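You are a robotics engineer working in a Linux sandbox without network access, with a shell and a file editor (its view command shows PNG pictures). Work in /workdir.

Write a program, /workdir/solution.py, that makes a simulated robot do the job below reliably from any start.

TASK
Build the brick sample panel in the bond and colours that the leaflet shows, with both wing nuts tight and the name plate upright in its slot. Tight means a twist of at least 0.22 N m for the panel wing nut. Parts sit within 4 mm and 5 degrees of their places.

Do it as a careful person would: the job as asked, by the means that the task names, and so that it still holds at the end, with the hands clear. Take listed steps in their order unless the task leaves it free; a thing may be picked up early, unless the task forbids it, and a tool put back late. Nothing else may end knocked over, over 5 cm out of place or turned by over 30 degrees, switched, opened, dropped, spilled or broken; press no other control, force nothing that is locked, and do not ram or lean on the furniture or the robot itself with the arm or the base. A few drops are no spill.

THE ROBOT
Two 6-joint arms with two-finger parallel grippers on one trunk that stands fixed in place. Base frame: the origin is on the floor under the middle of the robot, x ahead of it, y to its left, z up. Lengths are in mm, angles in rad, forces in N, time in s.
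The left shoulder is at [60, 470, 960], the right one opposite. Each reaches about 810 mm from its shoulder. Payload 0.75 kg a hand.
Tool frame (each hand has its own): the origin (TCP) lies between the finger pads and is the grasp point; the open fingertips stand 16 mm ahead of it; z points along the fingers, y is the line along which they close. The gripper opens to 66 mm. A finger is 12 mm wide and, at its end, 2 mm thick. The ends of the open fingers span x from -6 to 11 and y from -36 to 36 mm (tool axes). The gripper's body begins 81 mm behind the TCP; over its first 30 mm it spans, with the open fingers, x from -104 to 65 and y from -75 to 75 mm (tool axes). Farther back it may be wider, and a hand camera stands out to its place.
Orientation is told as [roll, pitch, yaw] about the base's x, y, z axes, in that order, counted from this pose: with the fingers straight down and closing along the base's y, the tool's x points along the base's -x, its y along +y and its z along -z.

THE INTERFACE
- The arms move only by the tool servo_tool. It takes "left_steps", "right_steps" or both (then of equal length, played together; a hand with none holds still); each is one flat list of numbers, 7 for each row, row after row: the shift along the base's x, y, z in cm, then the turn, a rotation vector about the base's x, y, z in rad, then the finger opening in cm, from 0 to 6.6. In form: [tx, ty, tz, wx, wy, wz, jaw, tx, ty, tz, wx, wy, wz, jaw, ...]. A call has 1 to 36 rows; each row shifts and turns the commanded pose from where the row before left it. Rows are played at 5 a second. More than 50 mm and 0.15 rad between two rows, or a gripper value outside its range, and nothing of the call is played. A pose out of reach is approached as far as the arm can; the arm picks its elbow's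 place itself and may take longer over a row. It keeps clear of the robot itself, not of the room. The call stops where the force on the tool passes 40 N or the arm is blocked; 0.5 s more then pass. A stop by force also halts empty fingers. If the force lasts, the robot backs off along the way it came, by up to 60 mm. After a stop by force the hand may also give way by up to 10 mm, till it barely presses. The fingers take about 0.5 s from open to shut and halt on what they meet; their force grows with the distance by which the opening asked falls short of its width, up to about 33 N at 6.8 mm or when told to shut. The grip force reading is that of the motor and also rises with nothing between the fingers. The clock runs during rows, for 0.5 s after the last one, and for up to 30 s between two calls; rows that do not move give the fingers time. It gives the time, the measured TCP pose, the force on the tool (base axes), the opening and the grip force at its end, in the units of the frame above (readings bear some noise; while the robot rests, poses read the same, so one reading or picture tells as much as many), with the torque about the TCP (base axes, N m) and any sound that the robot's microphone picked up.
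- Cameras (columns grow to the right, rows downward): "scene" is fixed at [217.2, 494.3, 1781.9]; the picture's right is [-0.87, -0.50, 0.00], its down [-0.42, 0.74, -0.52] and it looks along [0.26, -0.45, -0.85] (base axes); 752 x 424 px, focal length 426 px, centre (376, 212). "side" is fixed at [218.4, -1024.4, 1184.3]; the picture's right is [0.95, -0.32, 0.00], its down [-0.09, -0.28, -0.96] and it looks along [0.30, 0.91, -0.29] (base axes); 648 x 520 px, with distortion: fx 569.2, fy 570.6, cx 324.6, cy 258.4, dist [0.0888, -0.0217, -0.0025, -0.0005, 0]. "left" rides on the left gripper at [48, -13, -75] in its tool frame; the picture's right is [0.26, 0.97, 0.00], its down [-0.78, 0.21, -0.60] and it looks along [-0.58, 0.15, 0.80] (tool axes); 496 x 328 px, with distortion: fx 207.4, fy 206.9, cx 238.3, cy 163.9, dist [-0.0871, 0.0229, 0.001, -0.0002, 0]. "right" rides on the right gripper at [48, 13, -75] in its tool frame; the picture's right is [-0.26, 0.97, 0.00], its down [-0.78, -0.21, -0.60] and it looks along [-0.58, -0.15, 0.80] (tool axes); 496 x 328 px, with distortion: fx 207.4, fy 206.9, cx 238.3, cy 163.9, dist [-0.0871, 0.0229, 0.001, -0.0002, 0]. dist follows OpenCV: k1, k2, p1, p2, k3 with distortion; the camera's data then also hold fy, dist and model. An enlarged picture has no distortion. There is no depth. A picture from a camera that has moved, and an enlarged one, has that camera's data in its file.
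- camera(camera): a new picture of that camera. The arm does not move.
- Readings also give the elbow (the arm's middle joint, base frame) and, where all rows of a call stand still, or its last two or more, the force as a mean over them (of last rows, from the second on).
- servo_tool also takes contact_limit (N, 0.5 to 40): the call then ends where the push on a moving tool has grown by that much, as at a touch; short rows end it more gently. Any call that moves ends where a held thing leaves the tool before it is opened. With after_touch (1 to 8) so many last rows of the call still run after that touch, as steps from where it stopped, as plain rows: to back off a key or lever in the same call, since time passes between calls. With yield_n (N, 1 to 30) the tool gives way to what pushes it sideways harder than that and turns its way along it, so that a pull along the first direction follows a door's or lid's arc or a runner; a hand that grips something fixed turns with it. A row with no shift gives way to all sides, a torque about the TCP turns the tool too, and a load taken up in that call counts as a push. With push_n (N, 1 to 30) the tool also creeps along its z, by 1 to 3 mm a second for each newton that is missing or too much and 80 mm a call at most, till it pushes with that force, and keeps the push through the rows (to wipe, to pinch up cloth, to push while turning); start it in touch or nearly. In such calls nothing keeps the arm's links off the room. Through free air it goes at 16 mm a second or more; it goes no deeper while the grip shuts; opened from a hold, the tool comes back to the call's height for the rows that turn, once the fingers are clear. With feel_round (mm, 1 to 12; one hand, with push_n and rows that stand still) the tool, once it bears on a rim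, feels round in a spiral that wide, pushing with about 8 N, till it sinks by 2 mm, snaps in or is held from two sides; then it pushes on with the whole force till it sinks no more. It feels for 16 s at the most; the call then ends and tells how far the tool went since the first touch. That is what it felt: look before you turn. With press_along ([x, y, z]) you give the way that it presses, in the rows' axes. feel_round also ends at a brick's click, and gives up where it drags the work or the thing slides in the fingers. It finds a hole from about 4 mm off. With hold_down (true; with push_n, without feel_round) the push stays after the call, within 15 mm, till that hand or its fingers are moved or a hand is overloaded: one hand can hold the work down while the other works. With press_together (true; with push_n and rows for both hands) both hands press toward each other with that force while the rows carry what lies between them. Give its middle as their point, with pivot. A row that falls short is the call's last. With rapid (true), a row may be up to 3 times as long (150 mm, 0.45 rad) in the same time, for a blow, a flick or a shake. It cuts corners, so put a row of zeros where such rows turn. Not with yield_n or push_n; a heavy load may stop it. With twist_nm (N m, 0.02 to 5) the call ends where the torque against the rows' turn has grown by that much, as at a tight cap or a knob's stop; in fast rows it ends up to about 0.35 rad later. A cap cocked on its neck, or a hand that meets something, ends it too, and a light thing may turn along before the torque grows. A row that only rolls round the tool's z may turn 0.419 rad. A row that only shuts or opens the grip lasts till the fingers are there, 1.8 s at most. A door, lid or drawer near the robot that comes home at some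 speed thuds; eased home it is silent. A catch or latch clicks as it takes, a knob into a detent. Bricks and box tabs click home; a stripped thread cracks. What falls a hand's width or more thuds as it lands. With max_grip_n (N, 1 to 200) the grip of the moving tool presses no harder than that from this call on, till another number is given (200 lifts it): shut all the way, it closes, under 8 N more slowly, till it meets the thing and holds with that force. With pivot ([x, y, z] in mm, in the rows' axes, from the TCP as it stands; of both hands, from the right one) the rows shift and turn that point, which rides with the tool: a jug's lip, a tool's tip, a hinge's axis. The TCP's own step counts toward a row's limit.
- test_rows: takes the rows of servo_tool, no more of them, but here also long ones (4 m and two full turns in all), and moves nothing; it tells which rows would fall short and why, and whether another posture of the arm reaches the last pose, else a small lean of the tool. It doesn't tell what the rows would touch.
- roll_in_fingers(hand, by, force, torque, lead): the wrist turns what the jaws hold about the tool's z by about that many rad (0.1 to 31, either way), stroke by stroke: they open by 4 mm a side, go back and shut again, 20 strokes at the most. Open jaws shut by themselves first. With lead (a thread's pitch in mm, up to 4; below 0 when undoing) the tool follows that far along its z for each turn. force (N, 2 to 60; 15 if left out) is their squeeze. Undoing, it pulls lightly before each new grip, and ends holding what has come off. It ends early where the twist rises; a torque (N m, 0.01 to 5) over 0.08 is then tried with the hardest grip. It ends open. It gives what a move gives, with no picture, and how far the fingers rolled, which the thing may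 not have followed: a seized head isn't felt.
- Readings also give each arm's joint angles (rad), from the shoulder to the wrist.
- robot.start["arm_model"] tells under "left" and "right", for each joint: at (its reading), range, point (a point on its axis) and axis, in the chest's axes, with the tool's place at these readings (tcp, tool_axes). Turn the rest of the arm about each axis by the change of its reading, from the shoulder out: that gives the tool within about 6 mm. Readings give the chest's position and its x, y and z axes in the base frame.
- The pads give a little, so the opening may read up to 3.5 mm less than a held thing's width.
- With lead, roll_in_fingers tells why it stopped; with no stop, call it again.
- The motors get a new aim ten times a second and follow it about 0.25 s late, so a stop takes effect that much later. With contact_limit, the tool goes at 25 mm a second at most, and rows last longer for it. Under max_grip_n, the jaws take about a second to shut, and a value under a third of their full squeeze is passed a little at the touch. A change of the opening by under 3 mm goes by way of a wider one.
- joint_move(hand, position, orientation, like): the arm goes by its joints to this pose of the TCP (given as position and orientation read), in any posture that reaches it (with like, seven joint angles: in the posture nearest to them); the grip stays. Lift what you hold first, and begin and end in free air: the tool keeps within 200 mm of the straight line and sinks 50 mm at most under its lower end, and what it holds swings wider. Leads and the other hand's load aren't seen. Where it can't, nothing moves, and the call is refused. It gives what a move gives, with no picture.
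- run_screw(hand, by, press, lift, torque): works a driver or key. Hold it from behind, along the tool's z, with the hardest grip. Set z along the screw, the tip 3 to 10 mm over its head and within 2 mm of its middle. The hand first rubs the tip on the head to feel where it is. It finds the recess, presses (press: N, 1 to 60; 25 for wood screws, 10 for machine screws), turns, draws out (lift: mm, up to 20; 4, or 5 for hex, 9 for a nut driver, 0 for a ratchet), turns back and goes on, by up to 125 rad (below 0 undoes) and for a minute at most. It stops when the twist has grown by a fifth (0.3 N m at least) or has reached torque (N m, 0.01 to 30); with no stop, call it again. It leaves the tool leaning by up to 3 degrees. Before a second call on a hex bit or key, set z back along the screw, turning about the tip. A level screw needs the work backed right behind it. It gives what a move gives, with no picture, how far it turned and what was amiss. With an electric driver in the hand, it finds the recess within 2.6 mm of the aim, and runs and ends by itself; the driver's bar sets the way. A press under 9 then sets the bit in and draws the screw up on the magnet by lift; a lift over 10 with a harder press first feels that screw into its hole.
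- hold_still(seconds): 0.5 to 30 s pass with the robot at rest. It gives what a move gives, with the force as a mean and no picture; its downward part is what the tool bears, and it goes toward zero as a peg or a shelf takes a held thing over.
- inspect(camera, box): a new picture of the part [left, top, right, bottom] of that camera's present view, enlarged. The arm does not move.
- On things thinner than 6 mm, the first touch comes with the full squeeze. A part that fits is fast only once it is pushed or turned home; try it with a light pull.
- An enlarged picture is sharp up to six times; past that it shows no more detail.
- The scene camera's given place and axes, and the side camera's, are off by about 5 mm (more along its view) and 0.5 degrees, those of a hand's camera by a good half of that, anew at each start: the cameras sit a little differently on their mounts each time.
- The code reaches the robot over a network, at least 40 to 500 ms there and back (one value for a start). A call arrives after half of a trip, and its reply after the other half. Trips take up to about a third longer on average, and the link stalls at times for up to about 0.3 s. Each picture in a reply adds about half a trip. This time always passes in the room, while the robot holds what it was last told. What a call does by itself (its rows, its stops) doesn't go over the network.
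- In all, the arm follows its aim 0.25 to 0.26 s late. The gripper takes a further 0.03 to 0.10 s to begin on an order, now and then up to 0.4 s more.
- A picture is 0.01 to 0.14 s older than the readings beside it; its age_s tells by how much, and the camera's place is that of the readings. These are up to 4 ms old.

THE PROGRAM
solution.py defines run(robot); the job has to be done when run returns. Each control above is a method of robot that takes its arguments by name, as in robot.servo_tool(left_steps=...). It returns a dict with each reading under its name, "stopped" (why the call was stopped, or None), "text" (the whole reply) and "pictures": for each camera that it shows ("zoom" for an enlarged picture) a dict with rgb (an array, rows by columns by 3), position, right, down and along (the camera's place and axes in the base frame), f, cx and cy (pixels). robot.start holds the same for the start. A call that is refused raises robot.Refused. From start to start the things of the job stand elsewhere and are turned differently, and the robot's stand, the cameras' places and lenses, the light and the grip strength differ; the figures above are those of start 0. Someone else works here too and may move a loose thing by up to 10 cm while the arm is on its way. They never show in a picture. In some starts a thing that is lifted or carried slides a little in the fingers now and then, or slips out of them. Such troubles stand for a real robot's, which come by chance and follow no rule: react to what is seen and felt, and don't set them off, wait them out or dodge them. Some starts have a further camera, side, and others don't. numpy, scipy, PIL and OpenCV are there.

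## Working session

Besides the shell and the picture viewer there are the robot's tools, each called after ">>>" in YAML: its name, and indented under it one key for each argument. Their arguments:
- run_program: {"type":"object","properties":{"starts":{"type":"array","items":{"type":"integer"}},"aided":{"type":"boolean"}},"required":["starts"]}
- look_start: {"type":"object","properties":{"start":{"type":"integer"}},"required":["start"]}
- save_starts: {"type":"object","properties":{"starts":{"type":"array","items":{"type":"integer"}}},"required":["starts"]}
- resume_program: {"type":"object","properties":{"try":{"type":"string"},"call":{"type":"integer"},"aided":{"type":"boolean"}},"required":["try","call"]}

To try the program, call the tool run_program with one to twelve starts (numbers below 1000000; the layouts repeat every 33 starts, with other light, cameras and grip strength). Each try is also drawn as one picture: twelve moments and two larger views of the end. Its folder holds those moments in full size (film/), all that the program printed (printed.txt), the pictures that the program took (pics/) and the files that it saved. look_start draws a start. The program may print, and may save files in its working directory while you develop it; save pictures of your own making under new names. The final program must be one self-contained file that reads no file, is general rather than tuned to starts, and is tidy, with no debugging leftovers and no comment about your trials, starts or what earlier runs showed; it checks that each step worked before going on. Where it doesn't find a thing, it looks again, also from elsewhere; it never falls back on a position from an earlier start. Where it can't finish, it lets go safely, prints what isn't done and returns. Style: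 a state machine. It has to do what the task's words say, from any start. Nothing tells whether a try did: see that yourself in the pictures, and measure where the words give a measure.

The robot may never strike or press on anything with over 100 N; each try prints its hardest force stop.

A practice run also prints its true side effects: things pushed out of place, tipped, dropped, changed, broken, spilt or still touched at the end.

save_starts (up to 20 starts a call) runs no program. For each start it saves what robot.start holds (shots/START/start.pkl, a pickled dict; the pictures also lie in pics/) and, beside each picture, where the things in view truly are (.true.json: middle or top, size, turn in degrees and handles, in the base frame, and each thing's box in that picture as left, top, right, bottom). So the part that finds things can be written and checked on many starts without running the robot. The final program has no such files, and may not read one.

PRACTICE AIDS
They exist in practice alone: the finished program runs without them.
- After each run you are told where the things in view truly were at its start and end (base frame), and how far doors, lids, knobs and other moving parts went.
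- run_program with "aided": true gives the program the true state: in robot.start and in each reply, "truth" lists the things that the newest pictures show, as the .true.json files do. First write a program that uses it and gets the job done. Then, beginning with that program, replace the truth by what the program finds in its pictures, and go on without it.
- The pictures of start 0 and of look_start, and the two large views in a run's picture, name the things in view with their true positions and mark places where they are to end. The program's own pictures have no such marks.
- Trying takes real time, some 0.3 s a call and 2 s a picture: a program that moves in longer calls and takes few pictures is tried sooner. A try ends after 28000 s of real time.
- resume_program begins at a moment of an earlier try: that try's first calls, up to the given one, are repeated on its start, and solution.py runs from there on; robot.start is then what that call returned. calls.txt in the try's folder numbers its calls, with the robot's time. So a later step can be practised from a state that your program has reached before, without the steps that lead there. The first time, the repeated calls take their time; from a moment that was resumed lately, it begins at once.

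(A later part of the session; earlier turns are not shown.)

```bash
cd /workdir && cat src/70_slips.py src/72_rails.py
```

```text
# Laying a slip. The panel is too far away to set one down upright: it lands leaning, with its near lower edge
# against the near lip, and the near finger then stands it up.
SLIP_DEPTH,SLIP_JAW,RAISING_JAW,HOVER,ENTRY=15.,34.,28.,66.,-6.
def leaning(seat,lean,x,y=0.,z=0.):
    """A slip's pose when it leans toward the robot and has its near lower edge at x, y, z from its seat."""
    return seat@frame(ry(-lean),(x,y,z))@frame(p=SLIP_THICK/2*EX)
def raising(seat,grip,lean,more):
    """Tool poses and openings with which the near fingertip stands a leaning slip up, while the tool leans more."""
    corner=np.array([TIP_X0 if grip[2,0]>0 else TIP_X1,0,TIP_Z]); _,y,z=apply(grip,corner); poses=[]
    parts=np.array([0,0.1,0.25,0.45,0.65,0.85,1]); jaws=np.interp(parts,[0,0.45],[SLIP_THICK+1,RAISING_JAW])
    for part,jaw in zip(parts,jaws):
        R=(leaning(seat,lean+more*part,0)@grip)[:3,:3]; height=z+(SLIP_HEIGHT-12-z)*part
        point=apply(leaning(seat,lean*(1-part)+2*DEG*part,-10.5),[-SLIP_THICK/2,y,height])
        poses.append(tool_with(R,corner-np.sign(grip[0,1])*jaw/2*EY,point))
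    return poses,jaws
def way_to_lay(hand,seat,grip,least=0.):
    """The least lean at which a slip in this grip can be landed, the lean for coming in, and the tool's further lean."""
    def clear(lean,x,z): return hand.room_at([leaning(seat,lean,x,0,z)@grip],SLIP_THICK+4)>5
    def stands(lean,more):
        steps,_=raising(seat,grip,lean,more)
        return hand.room_at([steps[3],steps[-1],back(steps[-1],35)],SLIP_JAW)>4
    for lean in np.arange(12,49,2)*DEG:
        if lean>=least and clear(lean-DEG,ENTRY-1,0) and clear(lean,ENTRY-1,0) and clear(lean,-12,-2):
            high=next((lean+extra for extra in np.arange(0,25,2)*DEG if all(clear(lean+extra*part,ENTRY-1,HOVER*part) for part in (1,0.65,0.3))),None)
            more=next((more for more in np.arange(0,17,4)*DEG if stands(lean,more)),None)
            if high is not None and more is not None: return lean,high,more
    return None
def slip_grips(hand,most=70):
    return [top_grip(SLIP_HEIGHT,SLIP_DEPTH,-hand.side*tilt,-hand.side*camera_side) for tilt in np.arange(0,most+1,10)*DEG for camera_side in (1,-1)]
def grips_to_lay(hand,seat):
    """Grips in which a slip can be laid on its seat, the best first, and the least lean that they need."""
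    rated=[]
    for number,grip in enumerate(slip_grips(hand,50)):
        way=way_to_lay(hand,seat,grip)
        if way: rated.append((np.dot(way,[1,0.2,0.2])+0.12*abs(grip[1,2])+4*DEG*(number%2),number,way[0],grip))
    return [grip for *_,grip in sorted(rated)],min([lean for _,_,lean,_ in rated],default=np.inf)
def course_floor(course): return CHANNEL_FLOOR+course*(SLIP_HEIGHT+WEB)

class SlipStep(Step):
    """A course is laid from the left; each slip is slid against the one before it, and the last comes down along its rod."""
    def __init__(self,world,course,number):
        kinds=COURSES[course]; lengths=[2*shape_of(kind).high[1] for kind in kinds]
        super().__init__(world,kinds[number],f'the {kinds[number]} slip {number+1} of course {course+1}')
        self.z,self.last=course_floor(course),number==len(kinds)-1; self.grip=self.way=None; self.least_lean=0.
        self.y,self.toward,self.aside=ROD_Y-4-sum(lengths[:number])-lengths[number]/2,1,4+2*number
        if self.last: self.y,self.toward,self.aside=4-ROD_Y+lengths[number]/2,-1,-2
    def seat(self): return self.world.base.pose@place(0,self.y,self.z)
    def fetch(self):
        things=self.stock(); options=[]
        for hand in self.world.hands.values():
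            grips,lean=grips_to_lay(hand,self.seat()); at_hand=any(thing.pose[1,3]*hand.side>0 for thing in things)
            options.append((lean-8*DEG*at_hand,hand.side,hand,grips)); dbg.say(hand.name,'lean',lean/DEG)
        *_,self.hand,grips=min(options)
        if not grips: raise Trouble(f'the place of {self.name} cannot be reached')
        self.part=fetch(self.hand,things,grips,slip_grips)
    def plan(self):
        self.grip=inverse(self.part.local); self.way=way_to_lay(self.hand,self.seat(),self.grip,self.least_lean)
        if self.way is None: raise Trouble(f'the {self.kind} slip cannot be laid in this grip')
        dbg.say('lean',np.array(self.way)/DEG)
    def at(self,x,y,z):
        """The tool's pose when the slip's near lower edge is at x, z from the seat and y beyond it."""
        return leaning(self.seat(),np.interp(z,[0,HOVER],self.way[:2]),x,self.toward*y,z)@inverse(self.part.local)
    def edge(self):
        """The x, y and z of both ends of the slip's near lower edge."""
        ends=[[-SLIP_THICK/2,y,0] for y in (self.part.shape.low[1],self.part.shape.high[1])]
        return apply(inverse(self.seat())@self.part.pose,ends).T
    def focus(self): return apply(self.seat(),[-15,0,40]),1.2*FULL
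    def watch(self,poses):
        middle,end=self.focus()[0],self.part.shape.high[1]
        points=middle+[[0,y,z] for y in (-end,0,end) for z in (0,60)]
        watch(self.hand.other,points,middle+[-190,-170*self.hand.side,150],room_needed(self.hand,poses))
    def fit(self):
        hand=self.hand; self.plan(); self.watch([self.at(ENTRY,0,z) for z in (0,72,140)])
        hand.travel(self.at(ENTRY,-max(self.aside,3),HOVER+4)); self.part.loosen(pad_doubt(inverse(self.part.local),(2,4,2),1.5)); self.look(); dbg.true(self.part,'hover')
        self.plan(); self.enter(); hand.move(self.at(ENTRY,-self.aside,9),step=15,touch=True)
        self.look(); dbg.true(self.part,'low'); dbg.say('edge',self.edge()); self.land(); self.stand_up()
    def enter(self):
        """Lowers the slip beside its neighbour; the last of a course has to find its gap."""
        hand=self.hand
        for attempt in range(4):
            hand.settle(self.at(ENTRY,-max(self.aside,1),HOVER),tolerance=1.2,tries=2)
            if not self.last: return
            hand.move(*(self.at(ENTRY,attempt-self.aside,z) for z in (HOVER-2,SLIP_HEIGHT-18)),step=9,touch=True)
            self.part.loosen(pad_doubt(inverse(self.part.local),1,1.5)); self.world.look(hand.other.name); dbg.say('gap',self.edge())
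            if self.edge()[2].max()<SLIP_HEIGHT-7: return
        raise Trouble(f'the {self.kind} slip does not go into its gap')
    def land(self):
        """Sets the near lower edge down in the channel and draws it against the near lip; over the lip it is lifted again."""
        hand=self.hand; ahead,pull,depth,way_in=0,11,4,[self.at(ENTRY,3,7),self.at(ENTRY-1,2,-3)]
        for _ in range(7):
            why=hand.move(*way_in,self.at(ahead-pull,2,-depth),step=4,touch=True,landing=True)
            x,_,z=self.edge(); way_in=[]; dbg.say('landed',self.edge(),ahead,depth,pull)
            if x.min()<-12.5 or x.min()<-11.5 and z.mean()>1.7:
                ahead,pull,depth=min(ahead-10.5-x.min(),5),11,4
                hand.move(self.at(x.mean(),-1,12),step=6,touch=True); hand.settle(self.at(ENTRY,-1,12),tolerance=1.5,tries=2)
                self.part.loosen(pad_doubt(inverse(self.part.local),1,1.5)); self.look(); way_in=[self.at(ENTRY+ahead/2,2,z) for z in (7,-3)]
            elif why or x.min()>-6.5 and hand.reading('force')[0]>20: break
            elif z.mean()>min(0.1+0.4*depth,3): depth,pull=depth+2,pull+0.8*(x.max()>-8)
            elif x.mean()>-9.2 or x.max()>-7.8: pull+=1.2
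            else: return
        if x.min()<-12.5 or x.max()>-7 or z.mean()>3:
            self.least_lean=min(self.way[0]+7*DEG,30*DEG); hand.move(self.at(x.mean(),-1,20),step=8,touch=True)
            raise Trouble(f'the {self.kind} slip does not go into the channel')
    def stand_up(self):
        hand=self.hand; self.thuds=self.world.thuds; lean,_,more=self.way; steps,_=raising(self.seat(),inverse(self.part.local),lean,more)
        let_go(hand,self.seat(),doubt_of((2,1.5,1),(0.3,6,0.4)),self.world.base)
        here=hand.pose; ahead=shifted(here,2*here[:3,1]*np.sign(here[0,1]))
        hand.play([hand.joints_for(T) for T in (here,here,ahead,ahead)],[0,24,24,24],touch=True)
        hand.play([hand.joints_for(T) for T in steps[2:]],[RAISING_JAW+1]*5,touch=True)
        hand.move(back(hand.pose,35),step=15,jaw=SLIP_JAW)
    def sits(self,shift,turn):
        """The last slip of a course is held by its gap; the others must leave room for it."""
        return abs(shift[0])<2.5 and -3.5<shift[2]<1.8 and norm(turn)<3.5*DEG and (self.last or -1.8<shift[1]<3.5)
    def mend(self):
        """The far finger tips the slip back between the fingers, and it is lifted a little and landed anew."""
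        hand,slip,seat,grip=self.hand,self.part,self.seat(),self.grip; along=self.misfit()[0][1]; lean,_,more=self.way
        behind=tool_with((leaning(seat,lean+more,0)@grip)[:3,:3],FINGERTIP+np.sign(grip[0,1])*21*EY,apply(slip.pose,[17,0,50]))
        held=leaning(seat,lean+4*DEG,-9.5,along); deep=back(held@grip,-7); self.watch([behind,back(behind,60)])
        hand.travel(back(behind,25),42,ignore=[slip]); hand.settle(back(behind,25),tolerance=1.5,tries=2); hand.move(behind,step=10)
        poses=between(behind,deep,4,1); hand.play([hand.joints_for(T) for T in poses],np.linspace(40,24,len(poses)),touch=True)
        hand.move(held@grip,step=4,touch=True); hand.grip(0)
        if hand.gap<SLIP_THICK/2: self.forget()
        slip.put(hand.pose@inverse(grip),doubt_of(1,1)); shut_on(hand,slip,grip)
        slip.loosen(pad_doubt(grip,2,1.5)); hand.move(self.at(ENTRY,-2,12)); self.look(); dbg.true(slip,'again'); self.land(); self.stand_up()
# Threading a rail. One hand lifts it from the table, the other takes it over from the front, with
# a level tool, sets one hole after the other on its rod and lets it down.
RAIL_HEIGHT=WEB+2*LIP
HOLES=np.array([[0,ROD_Y,LIP],[0,-ROD_Y,LIP]])
ROD_TIPS=np.array([[0,ROD_Y,ROD_TOP],[0,-ROD_Y,ROD_TOP]])
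def rail_grips(hand,places):
    """Grips from above, at these distances from the middle toward the hand's side."""
    return [top_grip(RAIL_HEIGHT,RAIL_HEIGHT-1-5.4*np.sin(tilt),-hand.side*tilt,-hand.side*camera_side,along*hand.side)
        for along in places for tilt in np.array([30,40,45,20,10])*DEG for camera_side in (1,-1)]
def draw_near(giver,rail,grips):
    """Draws a rail over the table, by a fingertip in its channel, till the giver can pick it up in one of the grips."""
    world=giver.world; planes=world.obstacles([rail,world.table])
    def moved(distance): return rail.pose@place(-distance,0,0)
    def at(x,z): return tool_with(pointing(0.7*azimuth_to(hand,rail.pose[:3,3]),lean),[TIP_X1,0,TIP_Z],apply(rail.pose,[x,0,LIP+WEB+z]))
    free=itertools.takewhile(lambda distance:is_free(planes,rail,moved(distance),5),range(30,171,15))
    distance=next((distance for distance in free if rated_grips(giver,rail,moved(distance-20),grips)),None)
    if distance is None: return
    for hand,lean in itertools.product((giver,giver.other),np.arange(25,51,5)*DEG):
        if hand.room_at([at(3,40),at(3,3),at(-9-distance,3),at(-distance,40)],0,[rail],berth=BERTH)>3: break
    else: return
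    make_room(hand,[at(3,40),at(-distance,40)]); hand.travel(at(3,40),0); confirm(hand,rail); hand.settle(at(3,12),tolerance=1.5,tries=2); dbg.say('pick','DRAW',hand.name,distance,lean/DEG)
    hand.move(at(3,-3),at(-9-distance,-3),at(-6-distance,0),step=12,touch=True); dbg.state(hand,'drawn'); hand.move(at(-distance,40),step=15)
    poses=[moved(part) for part in np.arange(distance,-4,-5)]; rail.put(poses[0],lying(2,1))
    views={hand.name:world.picture(hand.name),'scene':world.picture('scene',middle_of(rail),RAIL_LENGTH)}
    world.locate(rail,poses,lying(3,2),views); dbg.true(rail,'drawn')
def front_grip(hand,depth):
    return tool_with(pointing(-20*DEG*hand.side,np.pi/2,hand.side*np.pi/2),FINGERTIP,np.array([depth-RAIL_WIDTH/2,-2*hand.side,RAIL_HEIGHT/2]))
def over_rods(base,offsets):
    """A rail's pose when its left and right holes lie at these offsets from the rods' tips."""
    left,right=ROD_TIPS+offsets; y=unit(left-right)
    return base.pose@tool_with(axes(EZ-y*y[2],y),HOLES[0],left)
def hole_offsets(base,rail): return apply(inverse(base.pose)@rail.pose,HOLES)-ROD_TIPS
def stirring(attempt):
    """Level shifts along a spiral out and back, wider at each attempt, that help a hole down the tip of its rod."""
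    parts=np.linspace(0,1,19)[1:] if attempt else []
    return [(1.5+0.5*attempt)*np.sin(np.pi*part)*rz(6*np.pi*part+attempt)[0] for part in parts]
def swaying(attempt):
    """Shifts to both sides and back, wider at each attempt, that pass the second hole slowly over the tip of its rod."""
    parts=np.linspace(0,1,29)[1:] if attempt else []
    return [min(3.5+attempt,7)*np.sin(np.pi*(2*part+attempt))*EX for part in parts]
def thread(hand,seat,deep):
    """Puts the held rail on the rods, the far hole first, and lets it drop on its seat; deep tells of a grip over its whole width."""
    world,rail,watcher=hand.world,hand.held,hand.other; far=int(hand.side>0); tips=apply(world.base.pose,ROD_TIPS)
    def offsets(at_far,at_near): return np.outer(np.roll([at_far,at_near],far),EZ)
    def at(offsets): return over_rods(world.base,offsets)@inverse(held)
    def look(both):
        world.look(watcher.name,tips[far],130)
        if both: world.look('scene',tips[1-far],150)
        dbg.say('holes',hole_offsets(world.base,rail))
    def feel(aim,shifts,both):
        hand.move(*(at(aim+shift) for shift in (0,*shifts)),step=4,turn=0.02,touch=True)
        rail.loosen(doubt_of(0.3,(1,0.4,0.2))); look(both)
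        return hole_offsets(world.base,rail)
    held=rail.local; lowest=(inverse(world.base.pose)@seat())[2,3]+LIP-ROD_TOP+(40 if deep else 13)
    watch(watcher,tips,tips[far]+[-150,70*watcher.side,70],room_needed(hand,[hand.pose]+[shifted(at(offsets(10,24)),[x,0,0]) for x in (0,-60,-120)]))
    hand.travel(at(offsets(25,39))); rail.loosen(pad_doubt(inverse(held),1.5,1))
    for _ in range(2):
        look(True); held=rail.local; hand.settle(at(offsets(6,20)),apply(held,HOLES),0.8,3)
    aim=offsets(-7,9)
    for attempt in range(6):
        seen=feel(aim,stirring(attempt),False)[far]
        if seen[2]<-3.5: break
        aim-=seen*[0.5,0.5,0]+(aim[:,2].mean()>max(lowest,-12))*offsets(2,4)
    else: raise Trouble('the first hole of the rail does not go on its rod')
    aim=np.maximum(offsets(-12,-9),lowest)
    for attempt in range(6):
        seen=feel(aim,[np.outer(np.arange(2)!=far,shift) for shift in swaying(attempt)],True)
        if seen[:,2].max()<-3.5: break
        aim[1-far,0]-=0.3*seen[1-far,0]; aim[:,2]=np.maximum(aim[:,2]-np.clip(4+seen[far,2]/3,-3,3),lowest-2)
    else: raise Trouble('the second hole of the rail does not go on its rod')
    hand.move(at(offsets(lowest,lowest)),step=12,touch=True); dbg.state(hand,'low'); dbg.true(rail)
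    let_go(hand,seat(),doubt_of((1,1,3),(0.6,2,0.2)),world.base); hand.send([hand.aim]*4,np.linspace(18,52 if deep else 19,4))
    here=shifted(hand.pose,-10*deep*EZ); hand.move(back(here,28),back(here,50),step=7,touch=True)

class RailStep(Step):
    def __init__(self,world,course,slips):
        super().__init__(world,'rail',f'the rail on course {course+1}'); self.below=slips
        self.z,self.deep=course_floor(course)+SLIP_HEIGHT-LIP,course<len(COURSES)-1
    def seat(self): return self.world.base.pose@place(0,0,self.z)
    def focus(self): return self.seat()[:3,3],RAIL_LENGTH
    def fetch(self):
        self.hand=self.world.hands['right' if self.seat()[1,3]<0 else 'left']; giver=self.hand.other
        rail,grips=min(self.stock(),key=lambda rail:rail.pose[0,3]),rail_grips(giver,[40])
        for _ in range(2):
            if not rated_grips(giver,rail,rail.pose,grips): draw_near(giver,rail,grips)
        self.part=fetch(giver,[rail],grips,lambda hand:rail_grips(hand,[0,25,50,70]))
        hand_over(giver,place(480,20*self.hand.side,960),front_grip(self.hand,RAIL_WIDTH+2 if self.deep else 11))
    def fit(self): thread(self.hand,self.seat,self.deep)
```

```bash
cd /workdir && cat src/74_plate.py src/76_nuts.py; cat sol_full.py; cat o1.txt
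```

```text
# The name plate. The panel leaves no room for an upright hand, so the plate goes into the mouth of its slot
# leaning and with one corner first; the near finger then stands it up, and it drops in.
PLATE_DIP,FORK=4*DEG,14.
def plate_grips(hand,tilts,along,depth):
    return [top_grip(PLATE_HEIGHT,depth,-hand.side*tilt*DEG,-hand.side*camera_side,along*hand.side) for tilt in tilts for camera_side in (1,-1)]
def pick_from_holder(hand,plate):
    """Takes the plate with the least lean that reaches it, and draws it out along that lean."""
    for lean,upright in itertools.product(np.array([0,5,10,12,14,17])*DEG,plate_grips(hand,(30,25,35),36,10)):
        grip=turned(upright,ry(-lean),(PLATE_HEIGHT-6)*EZ); T=plate.pose@grip
        if hand.room_at([T,back(T,30),back(T,60),shifted(T,20*EZ)],jaw_for(plate,grip),[plate],0.3)>2:
            return pick(hand,plate,grip,[plate.pose[:3,:3]@[-(14+z)*np.tan(lean),0,z] for z in (2,18)])
    raise Trouble('the name plate cannot be reached')

class PlateStep(Step):
    """The hand on the holder's side passes the plate to the other one, which reaches the slot better."""
    def __init__(self,world):
        super().__init__(world,'plate','the name plate'); self.lean=self.grip=None
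    def seat(self): return self.world.base.pose@place(SLOT_X,0,FOOT_THICK)
    def leaning(self,lean,x,y,z,dip=0.):
        """The plate's pose when its near lower corner on the right is at x, y, z from the right end of the slot's mouth."""
        return self.seat()@frame(ry(-lean)@rx(dip),(x,y-SLOT_LENGTH/2,z+SLOT_TOP-FOOT_THICK))@frame(p=(PLATE_THICK/2,PLATE_LENGTH/2,0))
    def at(self,x,y,z,dip): return self.leaning(self.lean,x,y,z,dip)@inverse(self.part.local)
    def corners(self):
        """The x, y and z of both near lower corners, in the same measure."""
        ends=[[-PLATE_THICK/2,y,0] for y in (-PLATE_LENGTH/2,PLATE_LENGTH/2)]
        return (apply(inverse(self.seat())@self.part.pose,ends)-[0,-SLOT_LENGTH/2,SLOT_TOP-FOOT_THICK]).T
    def least_lean(self,grip):
        for lean in np.arange(14,37,2)*DEG:
            poses=[self.leaning(lean,*at)@grip for at in ((2,6,25,PLATE_DIP),(2,6,-4,PLATE_DIP),(-4,-2,-6),(FORK/2-3+34*np.sin(lean),1,-5))]
            if self.hand.room_at(poses,FORK+4,[self.part])>3: return lean
        return np.inf
    def fetch(self):
        self.hand,self.part=self.world.hands['right'],self.stock()[0]; hand,giver,plate=self.hand,self.hand.other,self.part
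        pick_from_holder(giver,plate); spot=frame(ry(-15*DEG),(450,0,850)); shown=room_needed(giver,[spot@inverse(plate.local)],True)
        def fits(grip): return all(room_between(own,balls)>4 for own in room_needed(hand,[spot@grip]) for balls in shown)
        hand_over(giver,spot,min(plate_grips(hand,(20,15,25,30),28,13),key=lambda grip:self.least_lean(grip)+(not fits(grip))))
    def focus(self): return apply(self.seat(),[0,0,30]),170
    def fit(self):
        hand=self.hand; self.lean=self.least_lean(inverse(self.part.local)); dbg.say('lean',self.lean/DEG)
        if self.lean==np.inf: raise Trouble('the name plate cannot be set in with this grip')
        middle=apply(self.seat(),[0,0,25]); points=middle+[[0,y,z] for y in (-50,0,50) for z in (0,40)]
        watch(hand.other,points,middle+[-130,130,110],room_needed(hand,[self.at(2,6,z,PLATE_DIP) for z in (0,60,120)]))
        hand.travel(self.at(2,6,25,PLATE_DIP))
        for _ in range(3):
            self.part.loosen(pad_doubt(inverse(self.part.local),2,1.5)); self.look(); dbg.true(self.part,'hover')
            hand.settle(self.at(2,6,6,PLATE_DIP),tolerance=1,tries=3); self.look()
            if self.land(): return self.stand_up()
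            hand.move(self.at(0,3,15,PLATE_DIP),step=6,touch=True)
        raise Trouble('the name plate does not go into its slot')
    def land(self):
        """Draws the low corner into the slot and against its end, and then lets the other corner down."""
        hand=self.hand
        hand.move(self.at(2,6,-3,PLATE_DIP),self.at(-4,6,-6,PLATE_DIP),step=3,touch=True); dbg.say('corner',self.corners()); dbg.state(hand)
        hand.move(self.at(-4,-4,-6,PLATE_DIP),step=3,touch=True); dbg.say('slid',self.corners()); dbg.state(hand)
        hand.move(self.at(-4,-3,-7,-0.5*DEG),step=3,turn=0.02,touch=True); dbg.say('level',self.corners()); dbg.state(hand)
        self.part.loosen(pad_doubt(inverse(self.part.local),1,1.5)); self.look(); x,_,z=self.corners(); dbg.say('seen',self.corners()); dbg.true(self.part)
        return z.max()<0.3 and x.min()>-5
    def fork(self,x,jaw):
        """The tool's pose with the tip of the near pad at x from the near face of the plate in its place."""
        corner=np.array([TIP_X0 if self.grip[2,0]>0 else TIP_X1,0,TIP_Z]); R=(self.leaning(self.lean,0,0,0)@self.grip)[:3,:3]
        return tool_with(R,corner-np.sign(self.grip[0,1])*jaw/2*EY,apply(self.seat(),[x-PLATE_THICK/2,apply(self.grip,corner)[1],PLATE_HEIGHT-9]))
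    def stand_up(self):
        hand=self.hand; self.grip=inverse(self.part.local); here=hand.pose; ahead=shifted(here,3*here[:3,1]*np.sign(here[0,1]))
        let_go(hand,self.seat(),doubt_of((1,1,2),(1.5,5,0.5)),self.world.base)
        hand.play([hand.joints_for(T) for T in (here,ahead,ahead)],[5,FORK,FORK],touch=True)
        hand.move(self.fork(0,FORK),step=3,touch=True); dbg.say('miss',difference(self.fork(0,FORK),hand.pose)[:3])
        hand.move(back(hand.pose,35),step=12,touch=True)
# A wing nut. No wrist gets above the rods, so a level hand swings round the rod, a quarter turn at a time,
# with the wings in turn along its fingers and across them.
SWING_LEAN,SWING,SWING_JAW,PITCH,MOST_STROKES=87*DEG,45*DEG,58.,1.25,50
TWIST,SOFT_GRIP,FULL_GRIP=0.3,16.,200.
def bend_wrist(hand,way,jaw):
    """Takes the wrist through its straight posture, in the free air near the hand's home."""
    if hand.wrist!=way:
        q=np.array([0.25,-0.25,2.05,0,0.3*hand.wrist,0]); hand.travel(hand.pose_at(q),jaw)
        hand.play(list(np.linspace(hand.q,hand.q*[1,1,1,1,-1,1],5)[1:]))
    if hand.wrist!=way: raise Trouble(f'the {hand.name} wrist does not bend over')
def rod_foot(hand): return apply(hand.world.base.pose,[0,hand.side*ROD_Y,0])
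def facing(hand): return azimuth_to(hand,rod_foot(hand))
def at_wings(hand,swing,height):
    """The level tool round a nut whose underside is at this height, with its pads above the rod's tip."""
    foot=rod_foot(hand)
    return tool_with(pointing(facing(hand)+swing,SWING_LEAN),[FINGERTIP[0],0,-2],np.r_[foot[:2],max(height+22,foot[2]+ROD_TOP+9.5)])
def nut_grips(leans): return [tool_with(pointing(azimuth,lean*DEG),FINGERTIP-7*EZ,17*EZ) for lean in leans for azimuth in (0,np.pi)]
def hub_grips():
    return [top_grip(HUB_HEIGHT,HUB_HEIGHT-2-5.4*abs(np.sin(tilt)),tilt,side) for tilt in np.array([25,-25,40,-40,0])*DEG for side in (1,-1)]

class NutStep(Step):
    def __init__(self,world,name):
        super().__init__(world,'nut',f'the {name} wing nut'); self.hand=world.hands[name]; self.tight,self.idle_twists=False,[]
    def seat(self): return self.world.base.pose@place(0,self.hand.side*ROD_Y,course_floor(len(COURSES)))
    def focus(self): return rod_foot(self.hand)+ROD_TOP*EZ,90
    def height(self): return self.part.pose[2,3]-self.seat()[2,3]
    def fetch(self):
        nearest=min(self.stock(),key=lambda nut:norm(nut.pose[:3,3]-shoulder(self.hand.side)))
        grips=[grip for grip in nut_grips((48,52,42,36,30)) if self.swing_in(grip)>0]
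        self.part=fetch(self.hand,[nearest],grips,lambda hand:nut_grips((30,15,45,0))+hub_grips())
    def on_rod(self,swing,z,grip=None):
        """The tool's pose when the nut in this grip, or the one that is held, is upright at z over the rod's tip."""
        tip=rod_foot(self.hand)+ROD_TOP*EZ; T=place(*tip+z*EZ)@(inverse(self.part.local) if grip is None else grip)
        return turned(T,rz(facing(self.hand)+swing-np.arctan2(T[1,2],T[0,2])),tip)
    def swing_in(self,grip):
        """How far to each side the hand can swing round the rod in this grip."""
        for swing in np.arange(30,5,-5)*DEG:
            poses=[self.on_rod(swing,z,grip) for z in (20,-8)]+[back(self.on_rod(-swing,-8,grip),distance) for distance in (0,45)]
            if self.hand.room_at(poses,54)>2: return swing
        return 0.
    def fit(self):
        self.start_on_rod(); self.run_down()
    def start_on_rod(self):
        world,hand,nut=self.world,self.hand,self.part; tip=rod_foot(hand)+ROD_TOP*EZ
        swing=self.swing_in(inverse(nut.local)); dbg.say('swing',swing/DEG)
        watch(hand.other,[tip,tip+30*EZ],tip+[-130,-170*hand.side,50],room_needed(hand,[self.on_rod(k*swing,z) for k in (-1,1) for z in (0,60)]))
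        hand.travel(self.on_rod(swing,20)); nut.loosen(pad_doubt(inverse(nut.local),2,5)); self.look(); dbg.say('nut',nut.pose[:3,3]-tip,tilt_of(nut.pose)/DEG,nut.match)
        for _ in range(4):
            hand.settle(self.on_rod(swing,4),[nut.local[:3,3]],0.7,3); self.look(); dbg.say('nut',nut.pose[:3,3]-tip,tilt_of(nut.pose)/DEG,nut.match); hand.settle(self.on_rod(swing,3),[nut.local[:3,3]],0.7,2)
            hand.move(self.on_rod(swing,-9),step=3,touch=True); nut.loosen(pad_doubt(inverse(nut.local),1,3)); self.look(); dbg.say('nut',nut.pose[:3,3]-tip,tilt_of(nut.pose)/DEG,nut.match)
            if nut.pose[2,3]<tip[2]-1.5 and norm(nut.pose[:2,3]-tip[:2])<2.5: break
        else: raise Trouble('the wing nut does not go on its rod')
        hand.move(self.on_rod(-swing,-9),touch=True); dbg.state(hand,'turned')
        let_go(hand,place(*tip-6*EZ,yaw_of(nut.pose)),doubt_of((0.3,0.3,1.5),(1,1,6)),world.base)
        hand.grip(54); hand.move(back(hand.pose,45),step=15,touch=True); self.look(); dbg.say('nut',nut.pose[:3,3]-tip,tilt_of(nut.pose)/DEG,nut.match)
    def run_down(self):
        """Spins the nut down till it stalls, and then turns it on slowly till its twist is felt."""
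        hand,nut=self.hand,self.part; stalled=self.tight=False
        hand.other.travel(home(hand.other)); bend_wrist(hand,-1,SWING_JAW)
        hand.travel(back(at_wings(hand,0,nut.pose[2,3]+5),60),SWING_JAW); self.find_nut(); hand.move(at_wings(hand,0,nut.pose[2,3]),step=20)
        for number in range(MOST_STROKES):
            if stalled:
                self.tight=self.tighten(); hand.grip(SWING_JAW,2,max_grip_n=FULL_GRIP); self.find_nut(); stalled=False
                if self.tight: break
            else:
                stalled=not self.spin(); hand.play([hand.q]*2+self.arc(SWING),SWING_JAW,max_grip_n=FULL_GRIP)
                if stalled or number%8==7:
                    lag=self.find_nut(); stalled=lag>10*DEG or stalled and self.height()<3
        hand.move(back(hand.pose,60),step=20); bend_wrist(hand,1,SWING_JAW)
    def swing(self): return wrap(np.arctan2(*self.hand.pose[1::-1,2])-facing(self.hand))
    def wings(self):
        """A swing at which the wings lie along the fingers."""
        return yaw_of(self.part.pose)+np.pi/2-facing(self.hand)
    def joints_at(self,swing): return self.hand.joints_for(at_wings(self.hand,swing,self.part.pose[2,3]))
    def arc(self,end,turn=0.135):
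        qs=list(map(self.joints_at,np.linspace(self.swing(),end,int(abs(end-self.swing())/turn)+2)[1:]))
        if any(q is None for q in qs): raise Trouble(f'the {self.hand.name} hand cannot swing round the rod')
        return qs
    def twist(self): return self.hand.reading('wrist_torque')[2]
    def note_turn(self,turn):
        self.part.put(self.part.pose@place(0,0,turn*PITCH/2/np.pi,turn),doubt_of((0.2,0.2,0.5),(0.3,0.3,5)),self.world.base)
    def spin(self):
        """One quick stroke; tells whether the nut has followed. Along the wings a soft grip limits the twist, across them the pads slip."""
        hand=self.hand; square=wrap(self.wings()-25*DEG,np.pi/2)+25*DEG; along=abs(wrap(self.wings()-square,np.pi))<np.pi/4
        if abs(self.swing()-min(square,SWING))>5*DEG: hand.play(self.arc(min(square,SWING)))
        dbg.say('start',self.swing()/DEG,square/DEG,along,(hand.pose-at_wings(hand,self.swing(),self.part.pose[2,3]))[:3,3],np.array(hand.reading('wrist_torque'))*100)
        aims=[hand.aim]*2+hand.aims(self.arc(-SWING))[0][1:]
        most=TWIST if along or self.height()>1.2 else TWIST/2
        why=hand.send(aims+aims[-1:],[0]*(len(aims)+1),twist_nm=most,max_grip_n=SOFT_GRIP if along else FULL_GRIP); dbg.state(hand,f'end at {self.swing()/DEG:.0f} {why}')
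        if hand.gap<1:
            self.find()
            raise Trouble(f'the fingers have missed {self.name}')
        self.note_turn(self.swing()-square); followed=not why and (hand.gap<WING_THICK-0.15 if along else hand.gap>33)
        if followed: self.idle_twists.append(self.twist())
        return followed
    def tighten(self):
        """One stroke in small steps, in which the squeeze, too, turns the nut onward; tells whether the nut's twist was felt."""
        hand=self.hand; step=8*DEG; idle=np.median(self.idle_twists or [0.15])
        wide=next((swing for swing in (55*DEG,50*DEG) if all(self.joints_at(k*(swing+DEG)) is not None for k in (-1,1))),SWING)
        wings=(self.wings()+wide-step)%np.pi-wide+step; start=min(wings,wide); along=wings-start<55*DEG
        hand.play(self.arc(start)); hand.grip(0,max_grip_n=SOFT_GRIP if along else FULL_GRIP); dbg.state(hand,f'tighten {wings/DEG:.0f} {start/DEG:.0f} {idle}')
        for swing in np.linspace(start,-wide,int((start+wide)/step)+2)[1:]:
            hand.play(self.arc(swing,0.05),touch=True); dbg.state(hand,f'at {self.swing()/DEG:.0f}')
            if self.twist()-idle>TWIST: break
        self.note_turn(self.swing()-start-(wings-start)*(hand.gap<WING_THICK+4))
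        return self.twist()-idle>TWIST
    def find_nut(self):
        """Looks at the nut on its rod; gives the angle by which it is not where the hand has turned it."""
        world,hand,nut=self.world,self.hand,self.part; yaw=yaw_of(nut.pose); doubt=doubt_of((0.2,0.2,0.8),(0.3,0.3,5))
        poses=[place(*rod_foot(hand)[:2],max(nut.pose[2,3],self.seat()[2,3]),yaw+turn) for turn in np.arange(0,180,15)*DEG]
        nut.put(poses[0],doubt/2,world.base); world.locate(nut,poses,doubt,{hand.name:world.picture(hand.name)})
        dbg.say('height',self.height(),'lag',wrap(yaw_of(nut.pose)-yaw,np.pi)/DEG,nut.match); dbg.true(nut)
        return abs(wrap(yaw_of(nut.pose)-yaw,np.pi))
    def check(self): return self.tight and self.height()<3.5
    def passable(self): return self.tight
    def mend(self): self.run_down()
import sys; sys.path.insert(0,'/workdir')
from dev import *
def run(robot): session(robot,test)
def test(robot): Job(robot).run()
```

```bash
cd /workdir && cat ed.py lib.py && sed -n 1,200p dev.py | cut -c1-260 && cat o1.txt
```

```text
def sub(name,old,new,count=1):
    import glob
    p=glob.glob(f'/workdir/src/{name}*')[0]; s=open(p).read()
    assert s.count(old)>=1,(name,old)
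    assert count!=1 or s.count(old)==1,('many',name,old)
    open(p,'w').write(s.replace(old,new))
def cut(name,start,end,new):
    import glob
    p=glob.glob(f'/workdir/src/{name}*')[0]; s=open(p).read(); a=s.index(start); b=s.index(end,a) if end else len(s)
    open(p,'w').write(s[:a]+new+s[b:])
"""development loader: all parts of src in one namespace, with the logging hooks"""
import glob as _g
class _Quiet:
    def __getattr__(self,k): return lambda *a,**k: None
class _Dbg:
    to=_Quiet()
    def __getattr__(self,k): return getattr(self.to,k)
dbg=_Dbg()
for _f in sorted(_g.glob('/workdir/src/*.py')): exec(compile(open(_f).read(),_f,'exec'),globals())
def tilt_of(T): return np.arccos(np.clip(T[2,2],-1,1))
import lib,pickle,time,glob,json,os,traceback
from lib import *
np.set_printoptions(precision=2,suppress=True,linewidth=220)
def f1(a,n=1): return '['+' '.join(f'{v:.{n}f}' for v in np.ravel(a))+']'
class Log:
    def __init__(s,n=0,pics=True): s.f=open('log.txt','w'); s.n=n; s.k=0; s.rec=[]; s.truth=None; s.t=0; s.pics=pics; s.t0=time.time(); s.pic=None; s.w=None
    def say(s,*a): print(f'#{s.n} {s.t:.0f}s',*[f1(x) if isinstance(x,np.ndarray) else round(x,2) if isinstance(x,float) else x for x in a],file=s.f,flush=True)
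    def called(s,w,c,a,r):
        s.n+=1; s.t=r.get('time',s.t); s.w=w
        if r.get('truth'): s.truth=r['truth']
        for p in r.get('pictures',{}).values(): s.pic=p
        extra=[l for l in r['text'].split('\n') if not l.startswith(('time','left_','right_','chest','pictures','truth','left joints','right joints','taken','stops so')) and 'an f, cx' not in l]
        if extra: s.say('TEXT',str(extra)[:260])
    def keep(s,w,name,view,tag=''):
        d=dict(view=view.__dict__|{'rgb':view.rgb.astype(np.uint8)},cam=name,tag=tag,eye=w.cameras[name].pose,scene=[(b.kind,b.pose) for b in w.bodies()],truth=s.truth,
            r={a:b for a,b in w.readings.items() if a not in('pictures','text','arm_model','truth')},n=s.n,load={h:w.hands[h].load for h in SIDE})
        pickle.dump(d,open(f'shot{s.k:03d}.pkl','wb')); s.k+=1; return s.k-1
    def fitted(s,n,size): s.fit=n,size
    def learnt(s,w,name,view,start,quality):
        n,size=getattr(s,'fit',(0,0))
        k=s.keep(w,name,view); now=w.mean; B=[w.hands[h] for h in SIDE if h==name]+[t for t in w.things if t.parent in w.hands.values()]
        after=[b.pose for b in B]; w.mean=start; before=[b.pose for b in B]; w.mean=now
        s.say('look',k,name,f'q{quality:.2f} n{n} x{size:.1f}',*[f"{getattr(b,'kind','hand')}{f1(difference(a,c)[:3])}{f1(difference(a,c)[3:]/DEG)}"+(f' m{b.match:.2f}' if getattr(b,'match',None) is not None else '') for b,a,c in zip(B,before,after)])
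    def played(s,h,start,qs,direction,touch,why):
        s.rec.append(dict(h=h.name,start=start,goal=qs[-1],q=h.q,aim=h.aim,d=direction,touch=touch,why=why,load=h.load,n=len(qs),F=h.reading('force'),M=h.reading('wrist_torque'),lag=h.lag.copy()))
    def snap(s,w,name,at=None,span=None,tag=''): s.say('snap',s.keep(w,name,w.picture(name,None if at is None else np.array(at,float),span),tag),name,tag)
    def state(s,h,tag=''): s.say(tag,h.name,h.pose[:3,3],'q',f1(h.q,2),'F',f1(h.reading('force')),'M',f1(h.reading('wrist_torque'),2),'gap',h.gap,h.reading('gripper_force'))
    def true(s,thing,tag=''):
        c=apply(thing.pose,(thing.shape.low+thing.shape.high)/2); name={'full':'brick slip','half':'half brick slip','rail':'joint rail','plate':'name plate','nut':'panel wing nut'}[thing.kind.split()[0]]
        t=min([t for t in s.truth or [] if t['name']==name],key=lambda t:norm(t['centre']-c),default=None)
        s.say(tag,thing.kind,'est',c,f'yaw {yaw_of(thing.pose)/DEG:.1f} tilt {tilt_of(thing.pose)/DEG:.1f}',*(('| true',f1(t['centre'],0),wrap(t['yaw']+90,180),t['tilt']) if t and norm(t['centre']-c)<120 else ()))
    def mark(s,obj,tag=''):
        w=getattr(obj,'world',obj); keep=w.robot,w.readings; w.robot=None; w.readings={a:b for a,b in w.readings.items() if a!='pictures'}
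        pickle.dump(obj,open(f'state{s.n:04d}.pkl','wb')); w.robot,w.readings=keep; s.say('MARK',tag,f'real {time.time()-s.t0:.0f}s')
    def rated(s,*a): pass
    def trouble(s,job): s.say('TROUBLE',traceback.format_exc()[-700:])
    def close(s): pickle.dump(s.rec,open('rec.pkl','wb'))
def restore(robot,run,n):
    obj=pickle.load(open(glob.glob(f'/workdir/runs/{run}*/state{n:04d}.pkl')[0],'rb')); w=getattr(obj,'world',obj); w.robot=robot
    if 'left_position' in robot.start: w.readings=robot.start
    dbg.to.n=n; return obj
def session(robot,f):
    dbg.to=Log(); dbg.to.truth=robot.start.get('truth')
    try: f(robot)
    except Exception: dbg.say(traceback.format_exc()[-900:]); dbg.to.w and dbg.mark(dbg.to.w,'crash')
    finally: dbg.close()
def populate(w,truth,doubt=1.0):
    pl=[t for t in truth if t['name']=='name plate'][0]['centre']; B=place(pl[0]-20,pl[1]-335,740)
    w.base=w.add('base',B,lying(0.3,0.03)); w.table.parent,w.table.offset=w.base,np.eye(4); w.add('leaflet',place(35,-290,0),lying(15,2),w.base); rank={}
    for t in sorted(truth,key=lambda t:t['centre'][0]):
        T=place(*t['centre'][:2],740,wrap(np.radians(t['yaw']+90),np.pi)); left=t['centre'][1]>0; d=lying(0.4*doubt,0.35*doubt)
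        if t['name']=='brick slip':
            k=rank[left]=rank.get(left,-1)+1; w.add('full '+(['buff','brown','brown'],['brown','red','brown'])[left][k],T,d)
        if t['name']=='half brick slip': w.add('half '+('red' if left else 'buff'),T,d)
        if t['name']=='joint rail': w.add('rail',T,d)
        if t['name']=='name plate': w.add('plate',frame(p=HOLDER_FLOOR*EZ),doubt_of((0.4,0.7,0.2),(0.1,2,0.4)),w.add('holder',T,d))
        if t['name']=='panel wing nut': w.add('nut',T,d)
def begin(robot):
    w=World(robot); populate(w,robot.start['truth'])
    for h in w.hands.values(): w.learn(h.name,w.lenses[h.name],h.fingers)
    for n in w.lenses: w.learn(n,w.lenses[n])
    for h in w.hands.values(): h.take_over()
    return w,w.hands['left'],w.hands['right']
def last(k=-1): return sorted(glob.glob('/workdir/runs/*'))[k]
def rundir(run): return last() if run=='-' else glob.glob(f'/workdir/runs/{run}*')[0]
def load(run,i):
    d=pickle.load(open(f'{rundir(run)}/shot{i:03d}.pkl','rb')); v=View.__new__(View); v.__dict__.update(d['view']); v.rgb=v.rgb.astype(np.float32); d['view']=v; return d
def draw(view,eye,scene,scale=1.5,edges=True,gain=1,black=False):
    im=cv2.resize(np.clip(view.rgb[:,:,::-1]*gain,0,255).astype(np.uint8),None,fx=scale,fy=scale,interpolation=cv2.INTER_CUBIC if scale>1 else cv2.INTER_AREA)
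    if edges:
        p=Pieces(view,eye,scene,range(len(scene)))
        if len(p):
            for n,h,k in zip(p.middle,p.half,matches(*p.steps(4,3))):
                a,b=[tuple((((view.pixel(n+s*h*0.6)+0.5)*scale-0.5)*16).astype(int)) for s in (-1,1)]
                cv2.line(im,a,b,(0,255,0) if k>0.25 else (255,0,255),1,cv2.LINE_AA,4)
    if black:
        px=np.mgrid[2:view.size[0]:6,2:view.size[1]:6].reshape(2,-1).T; k=cast(scene,eye[:3,3],view.rays(eye,px))[1]
        for kind,col in (('black',(0,128,255)),('paper',(255,128,0))):
            for q in px[k==PAINT[kind]]: cv2.circle(im,tuple((q*scale).astype(int)),1,col,-1)
    return im
class Fake:
    """offline robot that only has a start"""
    def __init__(s,n): s.start=pickle.load(open(f'/workdir/shots/{n}/start.pkl','rb')); s.truth=[]; seen=set(); [ (s.truth.append(t),seen.add(str(t['centre']))) for f in sorted(glob.glob(f'/workdir/shots/{n}/pics/*.true.json')) for t in json.load(open(f))['thi

def offline(quiet=False):
    """no robot: the joints go where they are told, and what is believed is true"""
    class Off(Log):
        def __init__(s): s.n=0; s.t=0; s.truth=None; s.rec=[]; s.w=None; s.looks=0
        def say(s,*a):
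            if not quiet: print(f'{s.t:.0f}s',*[f1(x) if isinstance(x,np.ndarray) else round(x,2) if isinstance(x,float) else x for x in a])
        def mark(s,*a): pass
        def snap(s,*a,**k): pass
        def true(s,*a): pass
        def state(s,*a): pass
        def trouble(s,job): print(traceback.format_exc()[-700:])
        def close(s): pass
    dbg.to=Off()
    def send(h,aims,jaws,**o):
        r=h.world.readings=dict(h.world.readings); dbg.to.t+=0.7+0.2*len(h.rows(aims,jaws)); r['time']+=1; h.aim,h.jaw=aims[-1],jaws[-1]; gap=h.jaw; dbg.to.w=h.world
        for t in h.world.things:
            if t.kind.split()[0] in MASS:
                T=inverse(t.pose)@h.pose; line=apply(T,FINGERTIP-4*EZ+np.arange(-35,35,0.25)[:,None]*EY)
                inside=((line>t.shape.low)&(line<t.shape.high)).all(1)
                if inside[90:190].any(): gap=max(gap,inside.sum()/4,20 if t.kind[:4]=='half' else 0)
        r[h.name+'_finger_gap']=gap
    def play(h,qs,jaw=None,touch=False,**o):
        aims=list(qs); h.aim=h.q; h.world.readings=dict(h.world.readings); h.world.readings[h.name+'_joint angles']=np.insert(qs[-1],2,0)
        return send(h,aims,np.broadcast_to(h.jaw if jaw is None else jaw,len(qs)))
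    def learn(w,*a,**k):
        dbg.to.looks+=1
        for t in w.things: t.match=0.7
        return 0.7
    def locate(w,thing,poses,doubt,views): thing.match=0.7
    lib.hue_of=lambda *a:None
    lib.resize=lambda *a:False
    World.locate=locate
    Hand.come_to_rest=lambda h:None
    Hand.send,Hand.play,Hand.take_over,World.learn,World.picture=send,play,lambda h:None,learn,lambda *a,**k:None
def fake_world(n):
    r=Fake(n); w=World(r); populate(w,r.truth); return w,w.hands['left'],w.hands['right']

def ld(run,i):
    d=pickle.load(open(f'/workdir/runs/{run}/shot{i:03d}.pkl','rb')); v=View.__new__(View); v.__dict__.update(d['view']); v.rgb=v.rgb.astype(np.float32); d['view']=v; return d
```

```bash
cd /workdir && grep -n "joints_for" src/*.py | cut -c1-170 && cat o1.txt
```

```text
src/50_hand.py:61:    def joints_for(self,T):
src/50_hand.py:90:            q=self.joints_for(T)
src/50_hand.py:166:                q=self.joints_for(T)
src/50_hand.py:183:            if x or y or z: yield self.joints_for(shifted(self.pose_at(q),size*np.array([x,y,z])))
src/50_hand.py:188:            yield self.joints_for(shifted(T,shift) if random.random()<0.85 else back(T,size))
src/50_hand.py:221:        goal=self.joints_for(T)
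src/50_hand.py:225:            self.other.follow(self.other.route(self.other.joints_for(home(self.other))),None,step); corners=self.route(goal,jaw,ignore)
src/60_moves.py:24:        q=hand.joints_for(T) if (R@hand.camera.local[:3,2])@sight>0.8 else None
src/60_moves.py:43:def room_needed(hand,poses,bare=False): return [hand.filling(None,bare)(q) for q in map(hand.joints_for,poses) if q is not None]
src/65_handling.py:82:    return next((T for T in poses if (q:=hand.joints_for(T)) is not None and hand.allows(q,JOINT_MARGIN/2)),poses[-1])
src/70_slips.py:108:        hand.play([hand.joints_for(T) for T in (here,here,ahead,ahead)],[0,24,24,24],touch=True)
src/70_slips.py:109:        hand.play([hand.joints_for(T) for T in steps[2:]],[RAISING_JAW+1]*5,touch=True)
src/70_slips.py:120:        poses=between(behind,deep,4,1); hand.play([hand.joints_for(T) for T in poses],np.linspace(40,24,len(poses)),touch=True)
src/74_plate.py:65:        hand.play([hand.joints_for(T) for T in (here,ahead,ahead)],[5,FORK,FORK],touch=True)
src/76_nuts.py:74:    def joints_at(self,swing): return self.hand.joints_for(at_wings(self.hand,swing,self.part.pose[2,3]))
```

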